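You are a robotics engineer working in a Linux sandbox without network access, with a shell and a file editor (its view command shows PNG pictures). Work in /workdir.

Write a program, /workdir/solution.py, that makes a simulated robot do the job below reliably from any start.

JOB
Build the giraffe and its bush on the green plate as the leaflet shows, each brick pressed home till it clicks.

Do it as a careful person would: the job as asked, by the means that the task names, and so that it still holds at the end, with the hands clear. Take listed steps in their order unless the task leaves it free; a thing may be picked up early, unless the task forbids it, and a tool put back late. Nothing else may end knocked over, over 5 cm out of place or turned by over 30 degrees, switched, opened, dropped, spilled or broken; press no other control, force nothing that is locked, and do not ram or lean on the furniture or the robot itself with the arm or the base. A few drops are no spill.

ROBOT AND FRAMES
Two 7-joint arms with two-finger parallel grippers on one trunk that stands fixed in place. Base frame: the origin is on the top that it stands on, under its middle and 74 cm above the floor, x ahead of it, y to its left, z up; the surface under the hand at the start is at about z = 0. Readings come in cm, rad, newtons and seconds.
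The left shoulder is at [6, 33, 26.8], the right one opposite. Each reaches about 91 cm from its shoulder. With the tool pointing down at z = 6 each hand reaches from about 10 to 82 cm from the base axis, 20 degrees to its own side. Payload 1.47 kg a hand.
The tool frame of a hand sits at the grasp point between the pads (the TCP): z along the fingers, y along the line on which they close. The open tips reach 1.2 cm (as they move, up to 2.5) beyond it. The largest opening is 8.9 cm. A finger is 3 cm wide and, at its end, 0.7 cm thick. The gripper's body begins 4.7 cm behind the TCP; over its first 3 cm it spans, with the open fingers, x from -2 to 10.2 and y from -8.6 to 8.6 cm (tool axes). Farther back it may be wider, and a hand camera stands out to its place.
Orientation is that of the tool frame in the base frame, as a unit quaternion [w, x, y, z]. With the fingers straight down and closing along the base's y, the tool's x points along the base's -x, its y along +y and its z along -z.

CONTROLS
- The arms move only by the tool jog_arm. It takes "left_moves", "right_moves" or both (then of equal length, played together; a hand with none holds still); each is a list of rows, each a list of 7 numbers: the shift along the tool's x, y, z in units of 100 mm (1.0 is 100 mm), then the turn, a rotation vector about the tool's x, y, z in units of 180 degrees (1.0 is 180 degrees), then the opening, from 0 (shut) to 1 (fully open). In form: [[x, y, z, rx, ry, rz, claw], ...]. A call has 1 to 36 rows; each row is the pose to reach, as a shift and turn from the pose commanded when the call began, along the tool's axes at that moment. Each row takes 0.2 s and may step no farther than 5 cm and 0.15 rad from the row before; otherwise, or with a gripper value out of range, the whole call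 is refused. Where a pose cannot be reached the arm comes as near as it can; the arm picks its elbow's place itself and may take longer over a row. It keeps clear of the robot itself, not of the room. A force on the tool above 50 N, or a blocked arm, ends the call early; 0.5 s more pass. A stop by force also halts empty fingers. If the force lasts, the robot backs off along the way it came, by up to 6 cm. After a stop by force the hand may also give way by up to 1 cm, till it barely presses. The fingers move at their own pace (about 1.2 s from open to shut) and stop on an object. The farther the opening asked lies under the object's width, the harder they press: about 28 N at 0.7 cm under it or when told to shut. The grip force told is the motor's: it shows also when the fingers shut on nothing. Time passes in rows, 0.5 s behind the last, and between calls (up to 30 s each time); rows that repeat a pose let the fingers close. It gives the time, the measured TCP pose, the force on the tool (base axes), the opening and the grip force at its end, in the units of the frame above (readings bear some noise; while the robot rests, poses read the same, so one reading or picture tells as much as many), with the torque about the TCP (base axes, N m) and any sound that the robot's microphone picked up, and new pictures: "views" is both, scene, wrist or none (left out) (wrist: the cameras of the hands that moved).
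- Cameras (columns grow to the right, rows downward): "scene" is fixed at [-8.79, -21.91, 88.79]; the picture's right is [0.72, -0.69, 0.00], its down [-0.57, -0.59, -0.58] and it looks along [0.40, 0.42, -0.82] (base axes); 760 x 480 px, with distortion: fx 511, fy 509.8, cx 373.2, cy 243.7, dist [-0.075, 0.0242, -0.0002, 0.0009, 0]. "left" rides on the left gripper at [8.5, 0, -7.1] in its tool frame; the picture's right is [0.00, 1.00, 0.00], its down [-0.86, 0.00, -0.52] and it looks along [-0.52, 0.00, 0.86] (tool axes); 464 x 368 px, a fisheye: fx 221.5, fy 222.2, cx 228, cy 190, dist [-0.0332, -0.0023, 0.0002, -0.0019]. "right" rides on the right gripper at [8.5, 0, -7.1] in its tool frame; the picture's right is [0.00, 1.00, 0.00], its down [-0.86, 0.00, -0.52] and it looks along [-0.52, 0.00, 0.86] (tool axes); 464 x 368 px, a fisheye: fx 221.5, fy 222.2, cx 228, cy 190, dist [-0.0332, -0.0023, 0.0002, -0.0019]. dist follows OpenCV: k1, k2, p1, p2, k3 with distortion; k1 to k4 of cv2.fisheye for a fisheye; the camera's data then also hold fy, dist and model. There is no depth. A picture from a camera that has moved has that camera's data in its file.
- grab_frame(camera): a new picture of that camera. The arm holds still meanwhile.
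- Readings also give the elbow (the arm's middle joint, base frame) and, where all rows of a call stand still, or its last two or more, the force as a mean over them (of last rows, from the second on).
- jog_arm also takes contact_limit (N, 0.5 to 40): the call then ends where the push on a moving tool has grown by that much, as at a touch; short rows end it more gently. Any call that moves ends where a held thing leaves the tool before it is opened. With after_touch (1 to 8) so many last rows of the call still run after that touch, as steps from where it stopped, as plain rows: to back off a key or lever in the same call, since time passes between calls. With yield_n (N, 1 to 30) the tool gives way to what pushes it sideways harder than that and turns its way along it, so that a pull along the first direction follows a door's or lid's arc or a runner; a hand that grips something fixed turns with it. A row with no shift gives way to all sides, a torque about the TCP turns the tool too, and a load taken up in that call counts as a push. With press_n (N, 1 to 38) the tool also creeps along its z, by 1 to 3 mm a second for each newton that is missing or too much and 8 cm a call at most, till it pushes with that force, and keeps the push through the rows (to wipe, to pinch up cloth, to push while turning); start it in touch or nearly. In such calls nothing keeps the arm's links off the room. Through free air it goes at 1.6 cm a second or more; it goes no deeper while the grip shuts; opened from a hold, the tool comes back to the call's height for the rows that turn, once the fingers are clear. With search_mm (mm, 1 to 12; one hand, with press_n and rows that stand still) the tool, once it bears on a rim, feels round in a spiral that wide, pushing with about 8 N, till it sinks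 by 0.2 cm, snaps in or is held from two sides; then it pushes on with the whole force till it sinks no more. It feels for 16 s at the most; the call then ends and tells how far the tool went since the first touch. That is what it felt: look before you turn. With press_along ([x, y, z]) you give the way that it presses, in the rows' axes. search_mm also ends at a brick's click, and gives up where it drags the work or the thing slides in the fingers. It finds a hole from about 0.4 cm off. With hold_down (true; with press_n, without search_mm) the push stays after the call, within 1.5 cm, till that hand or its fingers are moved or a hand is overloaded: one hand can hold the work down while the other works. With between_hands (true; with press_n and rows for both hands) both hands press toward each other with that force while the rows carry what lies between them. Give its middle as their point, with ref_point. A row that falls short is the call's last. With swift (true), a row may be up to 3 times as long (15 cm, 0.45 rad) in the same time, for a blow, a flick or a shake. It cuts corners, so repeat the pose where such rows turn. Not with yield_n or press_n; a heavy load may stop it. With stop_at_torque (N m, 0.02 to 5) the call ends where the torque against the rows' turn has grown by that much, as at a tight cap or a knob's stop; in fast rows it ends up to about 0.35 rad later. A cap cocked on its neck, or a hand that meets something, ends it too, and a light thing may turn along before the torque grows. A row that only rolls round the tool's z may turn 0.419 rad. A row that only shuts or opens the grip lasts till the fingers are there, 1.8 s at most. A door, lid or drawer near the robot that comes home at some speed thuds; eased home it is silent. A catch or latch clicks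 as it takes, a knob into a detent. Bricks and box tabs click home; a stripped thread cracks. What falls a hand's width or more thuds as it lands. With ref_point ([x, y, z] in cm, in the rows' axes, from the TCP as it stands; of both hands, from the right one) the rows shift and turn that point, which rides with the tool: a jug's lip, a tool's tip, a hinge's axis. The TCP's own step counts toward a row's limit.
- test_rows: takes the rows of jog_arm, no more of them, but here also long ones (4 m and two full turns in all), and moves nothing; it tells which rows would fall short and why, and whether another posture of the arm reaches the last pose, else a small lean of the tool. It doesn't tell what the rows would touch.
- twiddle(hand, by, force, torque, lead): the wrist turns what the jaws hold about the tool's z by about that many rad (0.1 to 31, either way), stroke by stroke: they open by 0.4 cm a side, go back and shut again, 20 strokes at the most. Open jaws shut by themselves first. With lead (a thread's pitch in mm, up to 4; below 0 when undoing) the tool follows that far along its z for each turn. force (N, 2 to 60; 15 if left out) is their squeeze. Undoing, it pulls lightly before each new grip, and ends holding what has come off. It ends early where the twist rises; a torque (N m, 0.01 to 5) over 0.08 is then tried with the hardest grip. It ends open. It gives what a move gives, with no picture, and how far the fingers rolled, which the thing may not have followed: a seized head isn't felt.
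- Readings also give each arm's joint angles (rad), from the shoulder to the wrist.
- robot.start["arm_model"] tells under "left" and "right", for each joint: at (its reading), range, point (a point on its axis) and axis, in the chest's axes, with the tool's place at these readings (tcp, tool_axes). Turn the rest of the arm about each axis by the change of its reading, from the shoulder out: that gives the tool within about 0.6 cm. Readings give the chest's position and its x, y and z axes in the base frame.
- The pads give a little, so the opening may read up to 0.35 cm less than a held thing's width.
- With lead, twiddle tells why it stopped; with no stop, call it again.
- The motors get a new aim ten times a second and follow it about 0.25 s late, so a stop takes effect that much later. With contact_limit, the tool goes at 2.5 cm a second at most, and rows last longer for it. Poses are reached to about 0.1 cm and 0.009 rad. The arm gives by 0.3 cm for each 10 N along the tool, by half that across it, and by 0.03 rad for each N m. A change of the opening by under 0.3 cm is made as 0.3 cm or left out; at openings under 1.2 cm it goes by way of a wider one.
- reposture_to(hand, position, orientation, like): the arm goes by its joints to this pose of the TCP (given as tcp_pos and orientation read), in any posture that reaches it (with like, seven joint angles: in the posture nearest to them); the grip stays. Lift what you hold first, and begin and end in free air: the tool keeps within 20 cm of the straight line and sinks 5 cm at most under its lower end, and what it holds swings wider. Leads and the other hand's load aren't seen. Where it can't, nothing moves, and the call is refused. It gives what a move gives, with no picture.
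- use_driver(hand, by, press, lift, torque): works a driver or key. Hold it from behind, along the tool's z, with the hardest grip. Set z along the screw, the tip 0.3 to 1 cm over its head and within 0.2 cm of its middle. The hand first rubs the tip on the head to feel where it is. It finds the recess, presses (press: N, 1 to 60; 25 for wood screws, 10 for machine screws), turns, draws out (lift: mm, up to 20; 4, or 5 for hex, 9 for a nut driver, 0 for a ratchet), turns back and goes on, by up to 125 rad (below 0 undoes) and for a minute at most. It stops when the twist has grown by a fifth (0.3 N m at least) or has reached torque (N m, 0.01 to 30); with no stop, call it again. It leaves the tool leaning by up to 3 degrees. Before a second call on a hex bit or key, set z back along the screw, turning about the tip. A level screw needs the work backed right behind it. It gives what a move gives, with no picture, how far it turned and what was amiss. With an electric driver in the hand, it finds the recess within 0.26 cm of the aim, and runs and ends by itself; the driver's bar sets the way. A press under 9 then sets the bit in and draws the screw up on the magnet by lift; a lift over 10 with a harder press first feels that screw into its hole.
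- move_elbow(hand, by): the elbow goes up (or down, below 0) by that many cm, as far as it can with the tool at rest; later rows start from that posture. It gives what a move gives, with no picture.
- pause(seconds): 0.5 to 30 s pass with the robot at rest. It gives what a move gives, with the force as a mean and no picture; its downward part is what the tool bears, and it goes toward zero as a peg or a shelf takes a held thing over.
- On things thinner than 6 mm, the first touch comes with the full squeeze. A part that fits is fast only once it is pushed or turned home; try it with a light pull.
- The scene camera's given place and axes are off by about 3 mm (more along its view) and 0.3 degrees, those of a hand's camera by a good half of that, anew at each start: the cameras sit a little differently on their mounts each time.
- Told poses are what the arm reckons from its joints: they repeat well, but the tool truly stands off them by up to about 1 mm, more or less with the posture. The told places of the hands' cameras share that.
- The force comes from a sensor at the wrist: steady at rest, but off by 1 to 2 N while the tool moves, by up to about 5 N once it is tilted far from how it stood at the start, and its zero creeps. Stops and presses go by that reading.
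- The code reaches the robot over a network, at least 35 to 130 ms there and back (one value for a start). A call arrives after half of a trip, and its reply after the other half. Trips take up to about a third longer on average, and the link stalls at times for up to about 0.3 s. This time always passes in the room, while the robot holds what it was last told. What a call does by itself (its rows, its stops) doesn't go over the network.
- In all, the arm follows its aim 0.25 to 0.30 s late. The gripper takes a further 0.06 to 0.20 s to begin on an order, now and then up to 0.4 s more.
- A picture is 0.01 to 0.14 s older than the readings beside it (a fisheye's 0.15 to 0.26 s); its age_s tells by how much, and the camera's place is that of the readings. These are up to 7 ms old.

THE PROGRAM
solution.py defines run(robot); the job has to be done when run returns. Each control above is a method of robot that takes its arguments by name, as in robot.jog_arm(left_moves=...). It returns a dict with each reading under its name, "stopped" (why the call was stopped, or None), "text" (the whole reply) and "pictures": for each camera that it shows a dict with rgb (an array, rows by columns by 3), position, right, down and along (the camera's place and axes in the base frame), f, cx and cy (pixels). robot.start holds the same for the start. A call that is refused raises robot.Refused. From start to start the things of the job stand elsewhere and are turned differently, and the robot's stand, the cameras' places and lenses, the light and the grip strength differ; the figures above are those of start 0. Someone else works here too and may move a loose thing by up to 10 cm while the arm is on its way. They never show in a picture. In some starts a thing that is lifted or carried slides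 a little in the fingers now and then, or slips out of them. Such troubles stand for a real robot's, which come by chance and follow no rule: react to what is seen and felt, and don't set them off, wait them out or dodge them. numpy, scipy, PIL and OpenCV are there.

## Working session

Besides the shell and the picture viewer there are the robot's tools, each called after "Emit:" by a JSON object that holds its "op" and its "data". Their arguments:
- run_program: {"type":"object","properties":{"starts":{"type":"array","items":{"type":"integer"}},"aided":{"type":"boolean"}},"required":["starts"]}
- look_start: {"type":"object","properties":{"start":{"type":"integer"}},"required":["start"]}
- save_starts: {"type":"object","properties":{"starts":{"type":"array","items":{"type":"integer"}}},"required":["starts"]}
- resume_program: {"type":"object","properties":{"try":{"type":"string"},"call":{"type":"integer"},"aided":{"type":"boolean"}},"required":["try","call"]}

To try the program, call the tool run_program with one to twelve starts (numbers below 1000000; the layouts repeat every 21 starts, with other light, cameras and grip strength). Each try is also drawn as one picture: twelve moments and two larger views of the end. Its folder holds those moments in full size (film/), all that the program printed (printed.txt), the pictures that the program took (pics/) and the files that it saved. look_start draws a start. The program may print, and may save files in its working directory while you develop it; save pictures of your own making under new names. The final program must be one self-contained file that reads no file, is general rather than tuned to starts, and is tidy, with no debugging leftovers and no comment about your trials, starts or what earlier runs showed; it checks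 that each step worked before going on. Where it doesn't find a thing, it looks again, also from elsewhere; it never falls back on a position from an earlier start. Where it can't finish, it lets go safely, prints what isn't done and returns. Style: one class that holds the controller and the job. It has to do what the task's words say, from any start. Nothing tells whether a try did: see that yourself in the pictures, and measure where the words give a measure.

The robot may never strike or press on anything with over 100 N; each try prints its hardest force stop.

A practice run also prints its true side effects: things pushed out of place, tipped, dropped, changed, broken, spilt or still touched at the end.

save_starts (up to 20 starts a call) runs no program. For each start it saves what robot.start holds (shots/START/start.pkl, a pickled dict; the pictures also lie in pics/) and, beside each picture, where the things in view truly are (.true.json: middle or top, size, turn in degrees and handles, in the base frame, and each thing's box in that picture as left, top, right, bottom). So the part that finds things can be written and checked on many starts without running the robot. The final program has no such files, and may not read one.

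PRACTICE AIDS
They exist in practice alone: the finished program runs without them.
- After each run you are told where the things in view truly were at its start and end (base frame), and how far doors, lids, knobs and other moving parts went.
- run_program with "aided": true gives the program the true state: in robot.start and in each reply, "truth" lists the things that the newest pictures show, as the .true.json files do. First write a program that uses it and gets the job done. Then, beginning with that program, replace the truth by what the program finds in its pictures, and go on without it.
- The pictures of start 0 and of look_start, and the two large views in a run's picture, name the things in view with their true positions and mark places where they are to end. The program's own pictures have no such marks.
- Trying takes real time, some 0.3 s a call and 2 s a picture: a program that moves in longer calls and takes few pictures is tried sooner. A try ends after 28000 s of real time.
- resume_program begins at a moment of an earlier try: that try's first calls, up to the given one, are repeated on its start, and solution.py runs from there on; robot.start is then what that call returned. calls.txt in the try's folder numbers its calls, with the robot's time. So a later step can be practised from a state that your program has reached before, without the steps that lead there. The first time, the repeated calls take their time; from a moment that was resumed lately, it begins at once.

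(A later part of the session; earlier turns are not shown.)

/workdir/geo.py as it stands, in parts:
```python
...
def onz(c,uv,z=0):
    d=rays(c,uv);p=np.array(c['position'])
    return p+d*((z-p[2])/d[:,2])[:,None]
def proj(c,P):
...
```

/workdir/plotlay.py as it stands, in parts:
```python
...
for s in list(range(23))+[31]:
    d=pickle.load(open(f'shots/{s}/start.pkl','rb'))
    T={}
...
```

Emit:
{"op": "run_program", "data": {"starts": [3], "aided": true}}

```text
start 3: the program ran to its end; ended at 59 s after 45 calls; force stops 0; side effects: none; picture: runs/004_start3/film.png
truly, at the start (base frame, cm): green base plate middle [27.6, 20.7, 0.5], turned -99.0 degrees; brown two-by-two brick middle [16.3, 49.8, 1.2], turned 158.0 degrees; brown two-by-two brick middle [30.4, 38.9, 1.2], turned 139.0 degrees; light green round brick middle [30.0, 33.2, 1.2], turned -171.0 degrees; yellow two-by-two brick middle [41.5, 32.4, 1.2], turned 115.0 degrees; yellow two-by-two brick middle [41.5, 48.6, 1.2], turned -165.0 degrees; yellow two-by-six brick middle [27.1, -4.0, 1.2], turned -174.0 degrees; yellow two-by-two sloped brick middle [42.1, 41.4, 1.2], turned -100.0 degrees; orange two-by-two brick middle [34.2, 46.2, 1.2], turned 159.0 degrees; yellow two-by-two brick middle [22.4, 50.2, 1.2], turned -97.0 degrees; yellow two-by-two sloped brick middle [19.8, 40.8, 1.2], turned 127.0 degrees; orange two-by-two brick middle [24.0, 56.0, 1.2], turned -50.0 degrees; yellow two-by-two brick middle [28.8, 48.5, 1.2], turned -99.0 degrees; orange two-by-two brick middle [24.2, 34.3, 1.2], turned -157.0 degrees; yellow two-by-three brick middle [15.7, -0.6, 1.2], turned 77.0 degrees; yellow two-by-three sloped brick middle [31.2, 5.8, 1.2],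 turned 19.0 degrees
truly, at the end (base frame, cm): green base plate middle [27.6, 20.7, 0.5], turned -99.0 degrees; brown two-by-two brick middle [16.3, 49.8, 1.2], turned 158.0 degrees; brown two-by-two brick middle [30.4, 38.9, 1.2], turned 139.0 degrees; light green round brick middle [30.0, 33.2, 1.2], turned -171.0 degrees; yellow two-by-two brick middle [41.5, 32.4, 1.2], turned 115.0 degrees; yellow two-by-two brick middle [41.5, 48.6, 1.2], turned -165.0 degrees; yellow two-by-six brick middle [27.1, -4.0, 1.2], turned -174.0 degrees; yellow two-by-two sloped brick middle [42.1, 41.4, 1.2], turned -100.0 degrees; orange two-by-two brick middle [34.2, 46.2, 1.2], turned 159.0 degrees; yellow two-by-two brick middle [22.4, 50.2, 1.2], turned -97.0 degrees; yellow two-by-two sloped brick middle [19.8, 40.8, 1.2], turned 127.0 degrees; orange two-by-two brick middle [24.0, 56.0, 1.2], turned -50.0 degrees; yellow two-by-two brick middle [28.8, 48.5, 1.2], turned -99.0 degrees; orange two-by-two brick middle [24.2, 34.3, 1.2], turned -157.0 degrees; yellow two-by-three brick middle [15.7, -0.6, 1.2], turned 77.0 degrees; yellow two-by-three sloped brick middle [31.2, 5.8, 1.2], turned 19.0 degrees
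55, 0.211, 1.239, -1.473, 0.934, -1.288] [1.0, 0.3, -0.3]
[52.433 27.459 14.595] [52.45, 27.41, 14.55] [0.972, 0.869, 0.19, 1.311, -1.518, 0.935, -1.176] [0.4, 0.1, -0.2]
[50.038 27.25  10.211] [50.03, 27.29, 10.17] [1.014, 0.904, 0.173, 1.361, -1.562, 0.946, -1.063] [1.2, -0.1, -0.6]
[49.585 32.43  10.211] [49.6, 32.42, 10.18] [1.07, 1.087, 0.199, 1.051, -1.491, 1.009, -1.206] [1.0, 0.4, -0.5]
[51.98  32.639 14.595] [51.97, 32.67, 14.57] [1.04, 1.07, 0.213, 0.976, -1.447, 1.007, -1.321] [0.9, 0.2, -0.6]
[54.136 32.828 18.54 ] [54.18, 32.79, 18.52] [1.018, 1.075, 0.229, 0.874, -1.403, 1.014, -1.442] [0.8, 0.4, -0.7]
[56.291 33.016 22.486] [56.25, 33.01, 22.47] [1.009, 1.121, 0.248, 0.705, -1.353, 1.035, -1.587] [1.0, 0.7, -0.8]
[58.447 33.205 26.431] [57.9, 33.02, 25.48] [1.035, 1.269, 0.272, 0.38, -1.293, 1.084, -1.78] [1.4, 0.2, -0.9]
[60.363 33.373 29.938] [58.07, 32.88, 25.64] [1.03, 1.251, 0.269, 0.407, -1.292, 1.079, -1.773] [0.7, 0.3, 0.1]
[59.91  38.553 29.938] [58.04, 32.9, 25.62] [1.03, 1.251, 0.269, 0.405, -1.292, 1.079, -1.773] [0.7, 0.1, -0.3]
[57.994 38.385 26.431] [56.15, 32.77, 22.05] [0.962, 1.119, 0.375, 0.737, -1.471, 1.075, -1.555] [0.6, 0.2, -0.6]
[55.838 38.197 22.486] [53.95, 32.6, 18.2] [0.969, 1.077, 0.342, 0.899, -1.506, 1.058, -1.414] [0.7, 0.2, -0.1]
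[53.683 38.008 18.54 ] [51.81, 32.41, 14.21] [0.991, 1.073, 0.314, 0.997, -1.536, 1.051, -1.299] [1.3, 0.4, -0.5]
[51.527 37.819 14.595] [49.67, 32.23, 10.26] [1.023, 1.091, 0.29, 1.059, -1.564, 1.051, -1.197] [0.9, 0.5, -0.5]
[49.132 37.61  10.211] [47.7, 32.25, 7.18] [1.038, 1.11, 0.29, 1.089, -1.557, 1.042, -1.138] [5.3, 0.5, 13.2]
clock: 57.6
left_tcp_pos: [6.8, 73.03, 29.95]
left_orientation: [0.0, -0.001, 1.0, 0.0]
left_force: [0.0, -0.1, 0.1]
left_mean force: [0.06, -0.06, 0.07]
left_wrist_torque: [0.01, 0.01, 0.0]
left_finger_gap: 8.88
left_gripper_force: 0.1
left_joint angles: [-1.487, -0.265, -0.056, 2.11, -0.016, 1.297, 1.607]
left_elbow: [5.49, 30.4, 56.5]
right_tcp_pos: [47.7, 32.25, 7.18]
right_orientation: [0.494, -0.032, 0.868, 0.028]
right_force: [5.3, 0.5, 13.2]
right_mean force: [5.21, -0.01, 13.61]
right_wrist_torque: [-0.09, 1.48, -0.03]
right_finger_gap: 8.88
right_gripper_force: 0.0
right_joint angles: [1.038, 1.11, 0.29, 1.089, -1.557, 1.042, -1.138]
right_elbow: [19.19, -7.7, 35.29]
right joints allow a turn about the tool's z of: [4.189, -1.92]
chest position: [-0.01, 0.0, 26.82]
chest axes: [[1.0, 0.0, 0.0002], [0.0, 1.0, 0.0001], [-0.0002, -0.0001, 1.0]]
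```

```bash
cd /workdir; ls runs/004_start3 runs/004_start3/pics | head -30; head -60 runs/004_start3/printed.txt; head -5 runs/004_start3/calls.txt | cut -c1-400; cat > mos.py <<'E'
from geo import *
L=pickle.load(open('runs/004_start3/log.pkl','rb'))
A=np.array([46.5,42.7,0]);B=np.array([50.2,.4,0]);C=np.array([60.7,44,26.])
u=(B-A)/np.linalg.norm(B-A); v=C-A; v-=u*(v@u); v/=np.linalg.norm(v); n=np.cross(u,v)
S=40
a,b=np.meshgrid(np.arange(-1,43,1/S),np.arange(31,-1,-1/S))
P=A+a[...,None]*u+b[...,None]*v
best=np.full(a.shape,1e9);out=np.zeros(a.shape+(3,),np.uint8)
for r in L[3:]:
    c=r['pictures'].get('right')
    if c is None: continue
    uv=proj(c,P).astype(np.float32)
    im=cv2.remap(c['rgb'],uv[...,0],uv[...,1],cv2.INTER_CUBIC)
    w=np.hypot(uv[...,0]-228,uv[...,1]-110)
    m=w<best;out[m]=im[m];best[m]=w[m]
cv2.imwrite('v/mos.png',out[...,::-1])
print(L[5].keys(), L[1]['truth'])
E
python3 mos.py
```

```text
runs/004_start3:
calls.txt
film
film.png
log.pkl
pics
printed.txt
solution.py

runs/004_start3/pics:
000_left.json
000_left.png
000_right.json
000_right.png
000_scene.json
000_scene.png
003_right.json
003_right.png
004_right.json
004_right.png
006_right.json
006_right.png
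007_right.json
007_right.png
008_right.json
008_right.png
009_right.json
009_right.png
011_right.json
011_right.png
['Refused', 'start']
[-0.873 -0.076  0.481]
clock: 1.0
left_tcp_pos: [6.83, 73.02, 29.95]
left_orientation: [0.0, -0.001, 1.0, 0.0]
left_force: [0.0, 0.0, 0.0]
left_wrist_torque: [0.0, 0.01, 0.0]
left_finger_gap: 8.88
left_gripper_force: 0.1
left_joint angles: [-1.487, -0.265, -0.054, 2.11, -0.016, 1.297, 1.607]
left_elbow: [5.49, 30.4, 56.5]
right_tcp_pos: [40.0, 4.99, 31.96]
right_orientation: [0.001, 0.001, 1.0, -0.001]
right_force: [0.6, -0.1, -0.1]
right_wrist_torque: [0.01, 0.09, 0.01]
right_finger_gap: 8.88
right_gripper_force: 0.0
right_joint angles: [0.62, 0.108, 0.237, 1.653, -0.028, 1.384, -2.279]
right_elbow: [12.0, -27.21, 55.42]
right joints allow a turn about the tool's z of: [5.236, -0.698]
chest position: [-0.01, 0.0, 26.82]
chest axes: [[1.0, 0.0, 0.0], [0.0, 1.0, 0.0], [0.0, 0.0, 1.0]]
clock: 3.2
left_tcp_pos: [6.83, 73.02, 29.95]
left_orientation: [0.0, -0.001, 1.0, 0.0]
left_force: [0.0, 0.1, 0.0]
left_wrist_torque: [-0.02, 0.0, 0.0]
left_finger_gap: 8.88
left_gripper_force: 0.1
left_joint angles: [-1.487, -0.265, -0.054, 2.11, -0.016, 1.297, 1.607]
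left_elbow: [5.49, 30.4, 56.5]
right_tcp_pos: [52.54, 7.12, 30.36]
right_orientation: [0.508, -0.037, 0.86, 0.022]
right_force: [0.8, 0.3, -0.5]
right_wrist_torque: [-0.01, -0.01, -0.03]
right_finger_gap: 8.88
right_gripper_force: 0.1
right_joint angles: [0.651, 0.089, 0.22, 2.04, -1.454, 0.686, -1.29]
right_elbow: [11.41, -27.41, 55.5]
right joints allow a turn about the tool's z of: [4.189, -1.745]
chest position: [-0.01, 0.0, 26.82]
chest axes: [[1.0, 0.0, 0.0], [0.0, 1.0, 0.0], [0.0, 0.0, 1.0]]
[62.629  7.471 29.938] [62.7, 7.48, 29.93] [0.571, 0.326, 0.162, 1.758, -1.473, 0.581, -1.396] [0.8, 0.2, -0.6]
[60.713  7.304 26.431] [60.7, 7.36, 26.43] [0.599, 0.321, 0.155, 1.84, -1.581, 0.593, -1.251] [0.9, 0.1, -0.7]
[58.557  7.115 22.486] [58.52, 7.11, 22.5] [0.627, 0.33, 0.154, 1.922, -1.695, 0.621, -1.094] [0.9, 0.3, 0.0]
[56.401  6.927 18.54 ] [56.36, 6.89, 18.52] [0.654, 0.353, 0.159, 1.991, -1.794, 0.663, -0.949] [1.2, 0.3, -0.6]
[54.246  6.738 14.595] [54.22, 6.75, 14.6] [0.684, 0.389, 0.168, 2.047, -1.876, 0.717, -0.819] [0.6, 0.3, -0.6]
[51.85   6.529 10.211] [51.82, 6.59, 10.21] [0.717, 0.447, 0.178, 2.096, -1.95, 0.787, -0.686] [0.7, 0.2, -0.1]
[51.397 11.709 10.211] [51.42, 11.72, 10.23] [0.77, 0.543, 0.211, 1.953, -1.848, 0.838, -0.773] [0.6, 0.5, -0.9]
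[53.793 11.918 14.595] [53.83, 11.92, 14.57] [0.731, 0.49, 0.208, 1.908, -1.782, 0.784, -0.899] [1.0, 0.5, -0.4]
[55.948 12.107 18.54 ] [55.96, 12.14, 18.52] [0.7, 0.457, 0.209, 1.85, -1.705, 0.744, -1.025] [1.0, 0.2, -0.8]
[58.104 12.295 22.486] [58.09, 12.32, 22.48] [0.668, 0.436, 0.211, 1.784, -1.62, 0.712, -1.159] [0.9, 0.3, -0.7]
[60.26  12.484 26.431] [60.23, 12.5, 26.4] [0.639, 0.429, 0.22, 1.7, -1.525, 0.695, -1.302] [0.7, 0.1, -0.7]
[62.176 12.652 29.938] [62.17, 12.67, 29.91] [0.613, 0.436, 0.23, 1.613, -1.436, 0.691, -1.433] [0.7, 0.2, -0.2]
[61.723 17.832 29.938] [61.74, 17.8, 29.9] [0.689, 0.565, 0.255, 1.429, -1.4, 0.789, -1.484] [1.2, 0.0, -0.8]
[59.806 17.664 26.431] [59.82, 17.69, 26.41] [0.716, 0.553, 0.237, 1.525, -1.471, 0.784, -1.361] [1.0, 0.4, -0.5]
[57.651 17.476 22.486] [57.71, 17.46, 22.46] [0.749, 0.553, 0.22, 1.614, -1.55, 0.787, -1.227] [1.0, 0.0, -0.9]
[55.495 17.287 18.54 ] [55.43, 17.29, 18.49] [0.784, 0.569, 0.209, 1.688, -1.623, 0.806, -1.098] [1.4, 0.5, -0.5]
[53.339 17.099 14.595] [53.33, 17.04, 14.55] [0.819, 0.597, 0.201, 1.745, -1.688, 0.833, -0.979] [0.9, 0.2, -0.5]
[50.944 16.889 10.211] [50.94, 16.88, 10.23] [0.859, 0.646, 0.195, 1.789, -1.749, 0.871, -0.857] [0.9, 0.3, -0.3]
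1 1.0 s jog_arm
2 3.2 s jog_arm
3 4.8 s jog_arm
4 6.0 s jog_arm
5 7.2 s jog_arm
dict_keys(['stopped', 'text', 'clock', 'left_tcp_pos', 'left_orientation', 'left_force', 'left_mean force', 'left_wrist_torque', 'left_finger_gap', 'left_gripper_force', 'left_joint angles', 'left_elbow', 'right_tcp_pos', 'right_orientation', 'right_force', 'right_mean force', 'right_wrist_torque', 'right_finger_gap', 'right_gripper_force', 'right_joint angles', 'right_elbow', "right joints allow a turn about the tool's z of", 'chest position', 'chest axes', 'truth', 'pictures']) [{'name': 'green base plate', 'centre': [27.6, 20.7, 0.5], 'size': [12.8, 9.6, 1.1], 'yaw': -99.0, 'tilt': 0, 'foot_top_z': [0.0, 1.1]}, {'name': 'brown two-by-two brick', 'centre': [16.3, 49.8, 1.2], 'size': [3.2, 3.2, 2.3], 'yaw': 158.0, 'tilt': 0, 'foot_top_z': [0.0, 2.3]}, {'name': 'brown two-by-two brick', 'centre': [30.4, 38.9, 1.2], 'size': [3.2, 3.2, 2.3], 'yaw': 139.0, 'tilt': 0, 'foot_top_z': [0.0, 2.3]}, {'name': 'light green round brick', 'centre': [30.0, 33.2, 1.2], 'size': [3.2, 3.2, 2.3], 'yaw': -171.0, 'tilt': 0, 'foot_top_z': [0.0, 2.3]}, {'name': 'yellow two-by-two brick', 'centre': [41.5, 32.4, 1.2], 'size': [3.2, 3.2, 2.3], 'yaw': 115.0, 'tilt': 0, 'foot_top_z': [0.0, 2.3]}, {'name': 'yellow two-by-two brick', 'centre': [41.5, 48.6, 1.2], 'size': [3.2, 3.2, 2.3], 'yaw': -165.0, 'tilt': 0, 'foot_top_z': [0.0, 2.3]}, {'name': 'yellow two-by-six brick', 'centre': [27.1, -4.0, 1.2], 'size': [9.6, 3.2, 2.3], 'yaw': -174.0, 'tilt': 0, 'foot_top_z': [0.0, 2.3]}, {'name': 'yellow two-by-two sloped brick', 'centre': [42.1, 41.4, 1.2], 'size': [3.2, 3.2, 2.3], 'yaw': -100.0, 'tilt': 0, 'foot_top_z': [0.0, 2.3]}, {'name': 'orange two-by-two brick', 'centre': [34.2, 46.2, 1.2], 'size': [3.2, 3.2, 2.3], 'yaw':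 159.0, 'tilt': 0, 'foot_top_z': [0.0, 2.3]}, {'name': 'yellow two-by-two brick', 'centre': [22.4, 50.2, 1.2], 'size': [3.2, 3.2, 2.3], 'yaw': -97.0, 'tilt': 0, 'foot_top_z': [0.0, 2.3]}, {'name': 'yellow two-by-two sloped brick', 'centre': [19.8, 40.8, 1.2], 'size': [3.2, 3.2, 2.3], 'yaw': 127.0, 'tilt': 0, 'foot_top_z': [0.0, 2.3]}, {'name': 'orange two-by-two brick', 'centre': [24.0, 56.0, 1.2], 'size': [3.2, 3.2, 2.3], 'yaw': -50.0, 'tilt': 0, 'foot_top_z': [0.0, 2.3]}, {'name': 'yellow two-by-two brick', 'centre': [28.8, 48.5, 1.2], 'size': [3.2, 3.2, 2.3], 'yaw': -99.0, 'tilt': 0, 'foot_top_z': [0.0, 2.3]}, {'name': 'orange two-by-two brick', 'centre': [24.2, 34.3, 1.2], 'size': [3.2, 3.2, 2.3], 'yaw': -157.0, 'tilt': 0, 'foot_top_z': [0.0, 2.3]}, {'name': 'yellow two-by-three brick', 'centre': [15.7, -0.6, 1.2], 'size': [4.8, 3.2, 2.3], 'yaw': 77.0, 'tilt': 0, 'foot_top_z': [0.0, 2.3]}, {'name': 'yellow two-by-three sloped brick', 'centre': [31.2, 5.8, 1.2], 'size': [4.8, 3.2, 2.3], 'yaw': 19.0, 'tilt': 0, 'foot_top_z': [0.0, 2.3]}]
```

View /workdir/v/mos.png

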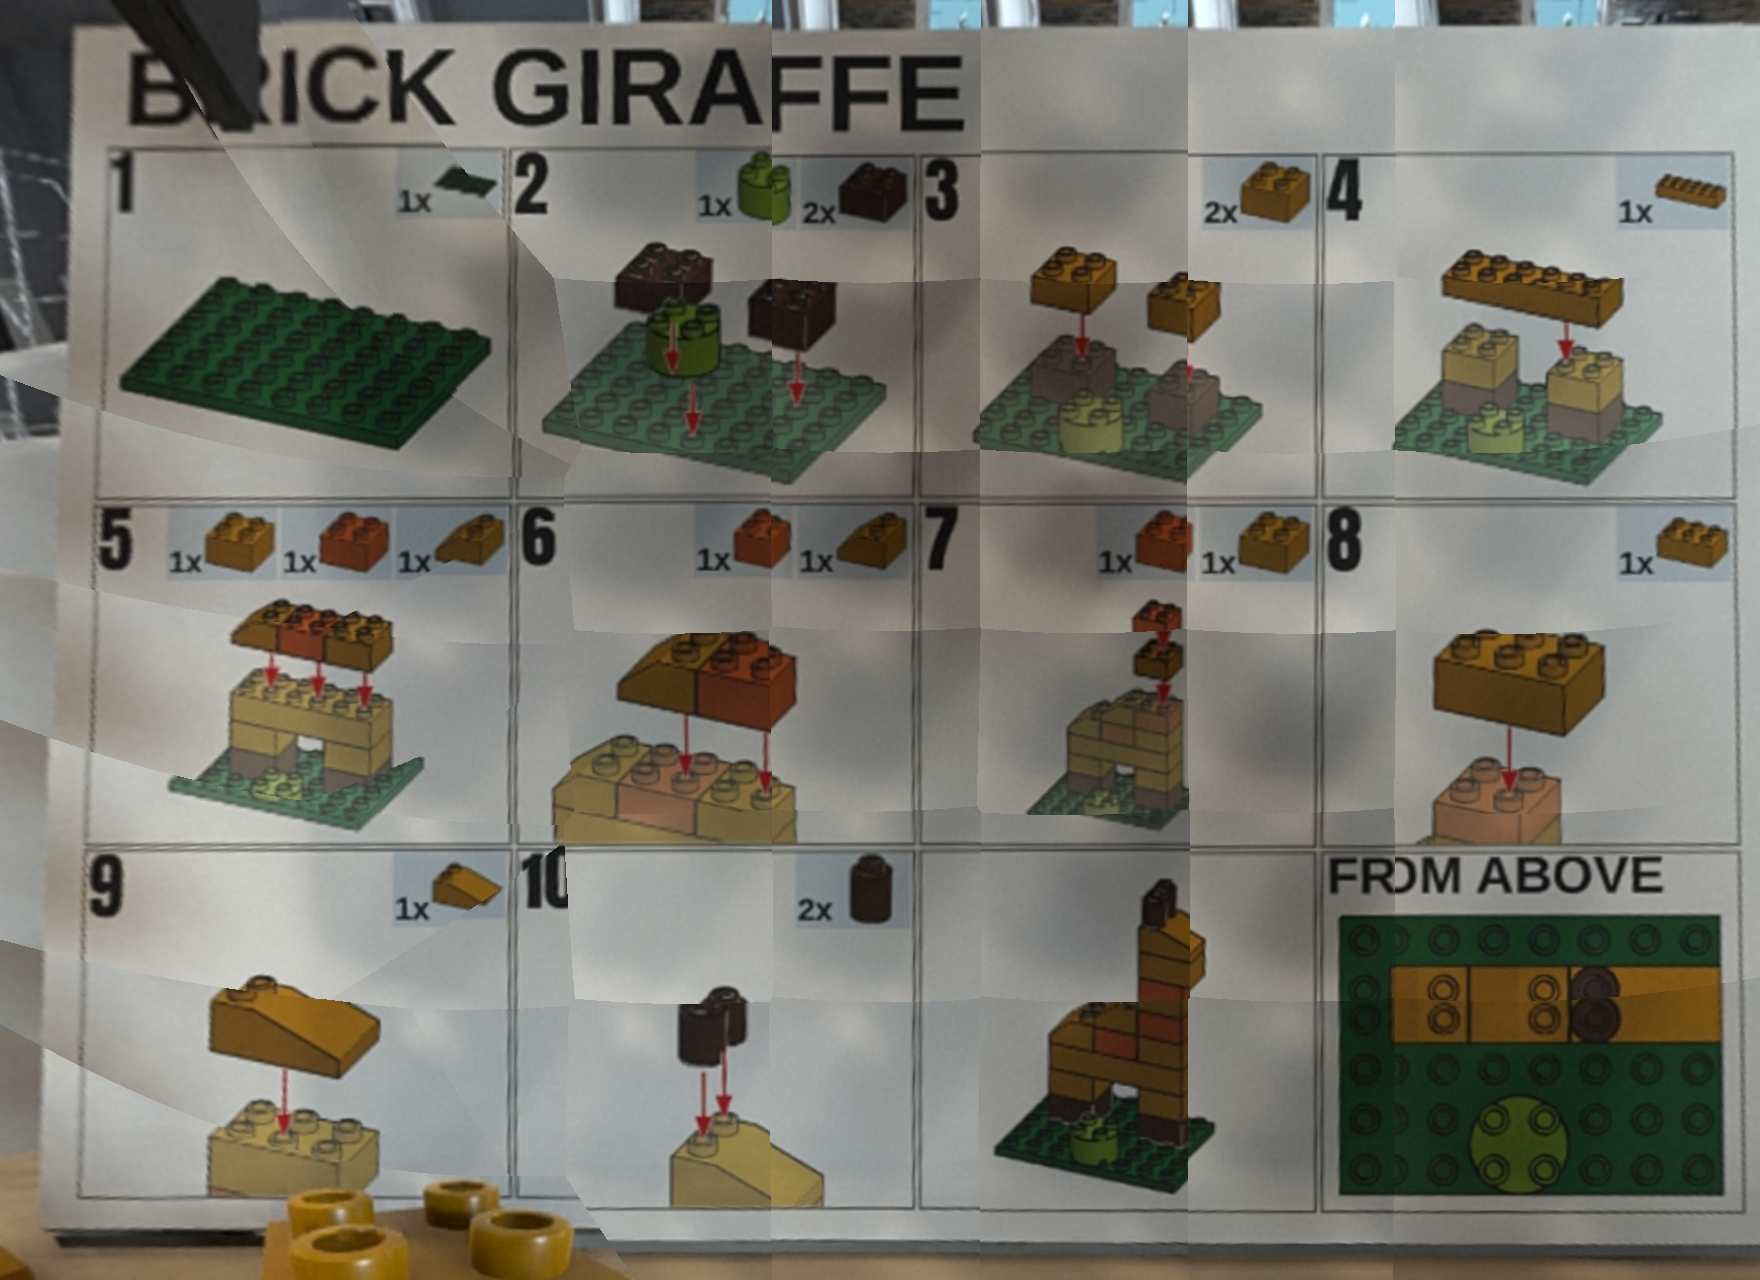

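```bash
cd /workdir; cat > mos2.py <<'E'
from geo import *
from scipy.optimize import minimize
from scipy.spatial.transform import Rotation as Rot
L=pickle.load(open('runs/004_start3/log.pkl','rb'))
A=np.array([46.5,42.7,0]);B=np.array([50.2,.4,0]);C=np.array([60.7,44,26.])
u=(B-A)/np.linalg.norm(B-A); v=C-A; v-=u*(v@u); v/=np.linalg.norm(v); n=np.cross(u,v)
cs=[r['pictures']['right'] for r in L[3:] if 'right' in r['pictures']]
def warp(x,S,rng):
    a,b=np.meshgrid(np.arange(rng[0],rng[1],1/S),np.arange(rng[3],rng[2],-1/S))
    P=A+a[...,None]*u+b[...,None]*v+(x[0]+x[1]*(a-21)/20+x[2]*(b-15)/15)[...,None]*n
    I=[];W=[]
    for c in cs:
        uv=proj(c,P).astype(np.float32)
        I.append(cv2.remap(c['rgb'],uv[...,0],uv[...,1],cv2.INTER_CUBIC).astype(np.float32))
        W.append(np.exp(-(np.hypot(uv[...,0]-228,(uv[...,1]-110)*1.3)/60)**2).astype(np.float64)+1e-40)
    W=np.array(W);W/=W.sum(0);I=np.array(I)
    m=np.einsum('kij,kijc->ijc',W.astype(np.float32),I)
    return m,(I,W)
def cost(x):
    m,(I,W)=warp(x,5,(10,41,2,28)); return (W[...,None]*(I-m)**2).sum()/m.size
r=minimize(cost,[.6,0,0],method='Nelder-Mead',options=dict(xatol=.01,fatol=.05,initial_simplex=[[.6,0,0],[.9,0,0],[.6,.2,0],[.6,0,.2]]));print(r.x,r.fun)
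m,_=warp(r.x,32,(-1,43,-1,31));cv2.imwrite('v/mos.png',np.clip(m*1.4,0,255)[...,::-1].astype(np.uint8))
E
python3 mos2.py
cat > leafall.py <<'E'
from geo import *
np.set_printoptions(precision=1,suppress=True)
M=cv2.imread('v/mos.png');M=cv2.resize(M,None,fx=.375,fy=.375,interpolation=cv2.INTER_AREA)  # 12 px/cm
sift=cv2.SIFT_create();k0,d0=sift.detectAndCompute(M,None)
tiles=[];poses={}
for s in list(range(21))+[21,22,31]:
    d=pickle.load(open(f'shots/{s}/start.pkl','rb'))
    pl=json.load(open(f'shots/{s}/pics/000_scene.true.json'))['things'][0]['centre']
    row=[]
    for cam in ('scene','right'):
        c=d['pictures'][cam]
        A=np.array([pl[0]+21,pl[1]+21,0]);u=np.array([0,-1,0.]);v=np.array([.48,0,.877])
        a,b=np.meshgrid(np.arange(-30,72,1/12),np.arange(45,-15,-1/12))
        uv=proj(c,A+a[...,None]*u+b[...,None]*v).astype(np.float32)
        im=cv2.remap(c['rgb'][...,::-1],uv[...,0],uv[...,1],cv2.INTER_CUBIC)
        k,dd=sift.detectAndCompute(im,None)
        mm=[m for m,n in cv2.BFMatcher().knnMatch(d0,dd,2) if m.distance<.85*n.distance]
        H,inl=cv2.findHomography(np.float32([k[m.trainIdx].pt for m in mm]),np.float32([k0[m.queryIdx].pt for m in mm]),cv2.USAC_MAGSAC,4)
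        w=cv2.warpPerspective(im,H,M.shape[1::-1])
        q=cv2.perspectiveTransform(np.float32([[[12,368],[516,368]]]),np.linalg.inv(H))[0]
        P=A+(q[:,:1]/12-30)*u+(45-q[:,1:]/12)*v
        g=onz(c,proj(c,P),0.5); print(s,cam,inl.sum(),g[0],g[1],round(np.linalg.norm(g[0]-g[1]),1),'plate',pl)
        row.append((inl.sum(),w))
    w=max(row,key=lambda t:t[0])[1]; cv2.putText(w,str(s),(400,30),0,1,(0,0,255),2); tiles.append(w)
for j in (0,1): cv2.imwrite(f'v/leafs{j}.png',np.vstack([np.hstack(tiles[i:i+3]) for i in range(12*j,12*j+12,3)]))
E
python3 leafall.py
```

```text
[ 0.67760708  0.15372348 -0.30470624] 110.55673597694143
0 scene 172 [45.8 36.   0.5] [49.5 -6.   0.5] 42.1 plate [26.1, 19.9, 0.5]
0 right 134 [45.8 36.4  0.5] [49.4 -5.6  0.5] 42.2 plate [26.1, 19.9, 0.5]
1 scene 84 [45.2 29.5  0.5] [ 48.  -13.    0.5] 42.6 plate [25.8, 13.6, 0.5]
1 right 94 [44.6 28.7  0.5] [ 47.2 -13.3   0.5] 42.1 plate [25.8, 13.6, 0.5]
2 scene 126 [49.5 33.1  0.5] [50.4 -9.8  0.5] 42.9 plate [27.7, 13.6, 0.5]
2 right 128 [49.2 33.4  0.5] [49.6 -8.5  0.5] 41.9 plate [27.7, 13.6, 0.5]
3 scene 253 [45.8 42.9  0.5] [49.6  1.1  0.5] 42.0 plate [27.6, 20.7, 0.5]
3 right 167 [45.5 42.1  0.5] [49.2  0.6  0.5] 41.7 plate [27.6, 20.7, 0.5]
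4 scene 150 [44.9 41.7  0.5] [42.3 -0.1  0.5] 42.0 plate [25.2, 13.5, 0.5]
4 right 99 [44.9 41.4  0.5] [42.1 -0.8  0.5] 42.3 plate [25.2, 13.5, 0.5]
5 scene 223 [48.9 41.4  0.5] [44.  -0.1  0.5] 41.8 plate [25.5, 16.5, 0.5]
5 right 154 [48.5 41.8  0.5] [43.8 -0.   0.5] 42.1 plate [25.5, 16.5, 0.5]
6 scene 199 [49.3 31.3  0.5] [ 51.1 -10.9   0.5] 42.3 plate [26.6, 14.9, 0.5]
6 right 117 [47.9 29.8  0.5] [ 49.9 -12.    0.5] 41.8 plate [26.6, 14.9, 0.5]
7 scene 64 [48.2 31.6  0.5] [ 48.5 -10.4   0.5] 42.1 plate [26.2, 11.0, 0.5]
7 right 144 [49.4 31.6  0.5] [ 49.5 -10.5   0.5] 42.1 plate [26.2, 11.0, 0.5]
8 scene 92 [40.1 33.5  0.5] [41.9 -8.6  0.5] 42.1 plate [25.9, 21.3, 0.5]
8 right 175 [40.1 33.2  0.5] [41.9 -9.   0.5] 42.2 plate [25.9, 21.3, 0.5]
9 scene 168 [42.7 37.6  0.5] [41.5 -5.2  0.5] 42.9 plate [29.0, 17.2, 0.5]
9 right 188 [41.7 38.9  0.5] [40.4 -3.6  0.5] 42.5 plate [29.0, 17.2, 0.5]
10 scene 113 [44.4 -0.4  0.5] [ 42.5 -42.6   0.5] 42.3 plate [20.6, -17.7, 0.5]
10 right 144 [43.7 -0.5  0.5] [ 41.4 -42.2   0.5] 41.8 plate [20.6, -17.7, 0.5]
11 scene 108 [48.  32.3  0.5] [49.6 -9.8  0.5] 42.1 plate [31.7, 16.0, 0.5]
11 right 138 [47.8 31.9  0.5] [ 49.4 -10.4   0.5] 42.4 plate [31.7, 16.0, 0.5]
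12 scene 102 [43.2 35.4  0.5] [43.9 -8.1  0.5] 43.5 plate [25.1, 14.1, 0.5]
12 right 133 [42.6 36.2  0.5] [42.6 -5.6  0.5] 41.9 plate [25.1, 14.1, 0.5]
13 scene 106 [47.3 36.4  0.5] [47.6 -5.3  0.5] 41.7 plate [33.8, 15.0, 0.5]
13 right 144 [47.6 37.2  0.5] [47.8 -4.9  0.5] 42.1 plate [33.8, 15.0, 0.5]
14 scene 240 [46.9 44.9  0.5] [49.9  3.   0.5] 42.1 plate [31.8, 16.9, 0.5]
14 right 183 [46.6 44.4  0.5] [49.5  2.1  0.5] 42.4 plate [31.8, 16.9, 0.5]
15 scene 132 [44.  37.3  0.5] [42.6 -3.9  0.5] 41.2 plate [27.3, 21.0, 0.5]
15 right 151 [44.8 34.8  0.5] [43.3 -6.9  0.5] 41.7 plate [27.3, 21.0, 0.5]
16 scene 180 [45.4 38.1  0.5] [50.1 -3.6  0.5] 42.0 plate [30.9, 13.8, 0.5]
16 right 161 [45.5 38.5  0.5] [50.1 -3.5  0.5] 42.3 plate [30.9, 13.8, 0.5]
17 scene 122 [43.3 31.7  0.5] [ 42.9 -12.5   0.5] 44.2 plate [21.3, 20.0, 0.5]
17 right 182 [42.1 33.9  0.5] [40.9 -7.9  0.5] 41.8 plate [21.3, 20.0, 0.5]
18 scene 121 [42.4 34.3  0.5] [42.8 -8.4  0.5] 42.7 plate [27.1, 16.2, 0.5]
18 right 138 [42.8 33.7  0.5] [42.8 -8.1  0.5] 41.8 plate [27.1, 16.2, 0.5]
19 scene 107 [42.4 -6.1  0.5] [ 46.3 -48.4   0.5] 42.5 plate [22.9, -21.0, 0.5]
19 right 156 [41.2 -5.7  0.5] [ 45.  -48.3   0.5] 42.7 plate [22.9, -21.0, 0.5]
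20 scene 153 [38.8 29.1  0.5] [ 44.7 -12.8   0.5] 42.3 plate [29.4, 20.5, 0.5]
20 right 175 [38.3 29.4  0.5] [ 44.1 -12.2   0.5] 42.0 plate [29.4, 20.5, 0.5]
21 scene 70 [46.6 36.3  0.5] [50.2 -5.9  0.5] 42.4 plate [26.1, 19.9, 0.5]
21 right 137 [45.8 36.3  0.5] [49.2 -5.8  0.5] 42.2 plate [26.1, 19.9, 0.5]
22 scene 65 [46.5 27.9  0.5] [ 49.9 -15.3   0.5] 43.4 plate [25.8, 13.6, 0.5]
22 right 149 [44.3 28.4  0.5] [ 46.9 -13.2   0.5] 41.8 plate [25.8, 13.6, 0.5]
31 scene 127 [42.9  0.7  0.5] [ 40.6 -40.9   0.5] 41.6 plate [20.6, -17.7, 0.5]
31 right 146 [43.4 -0.5  0.5] [ 41.2 -42.5   0.5] 42.1 plate [20.6, -17.7, 0.5]
```

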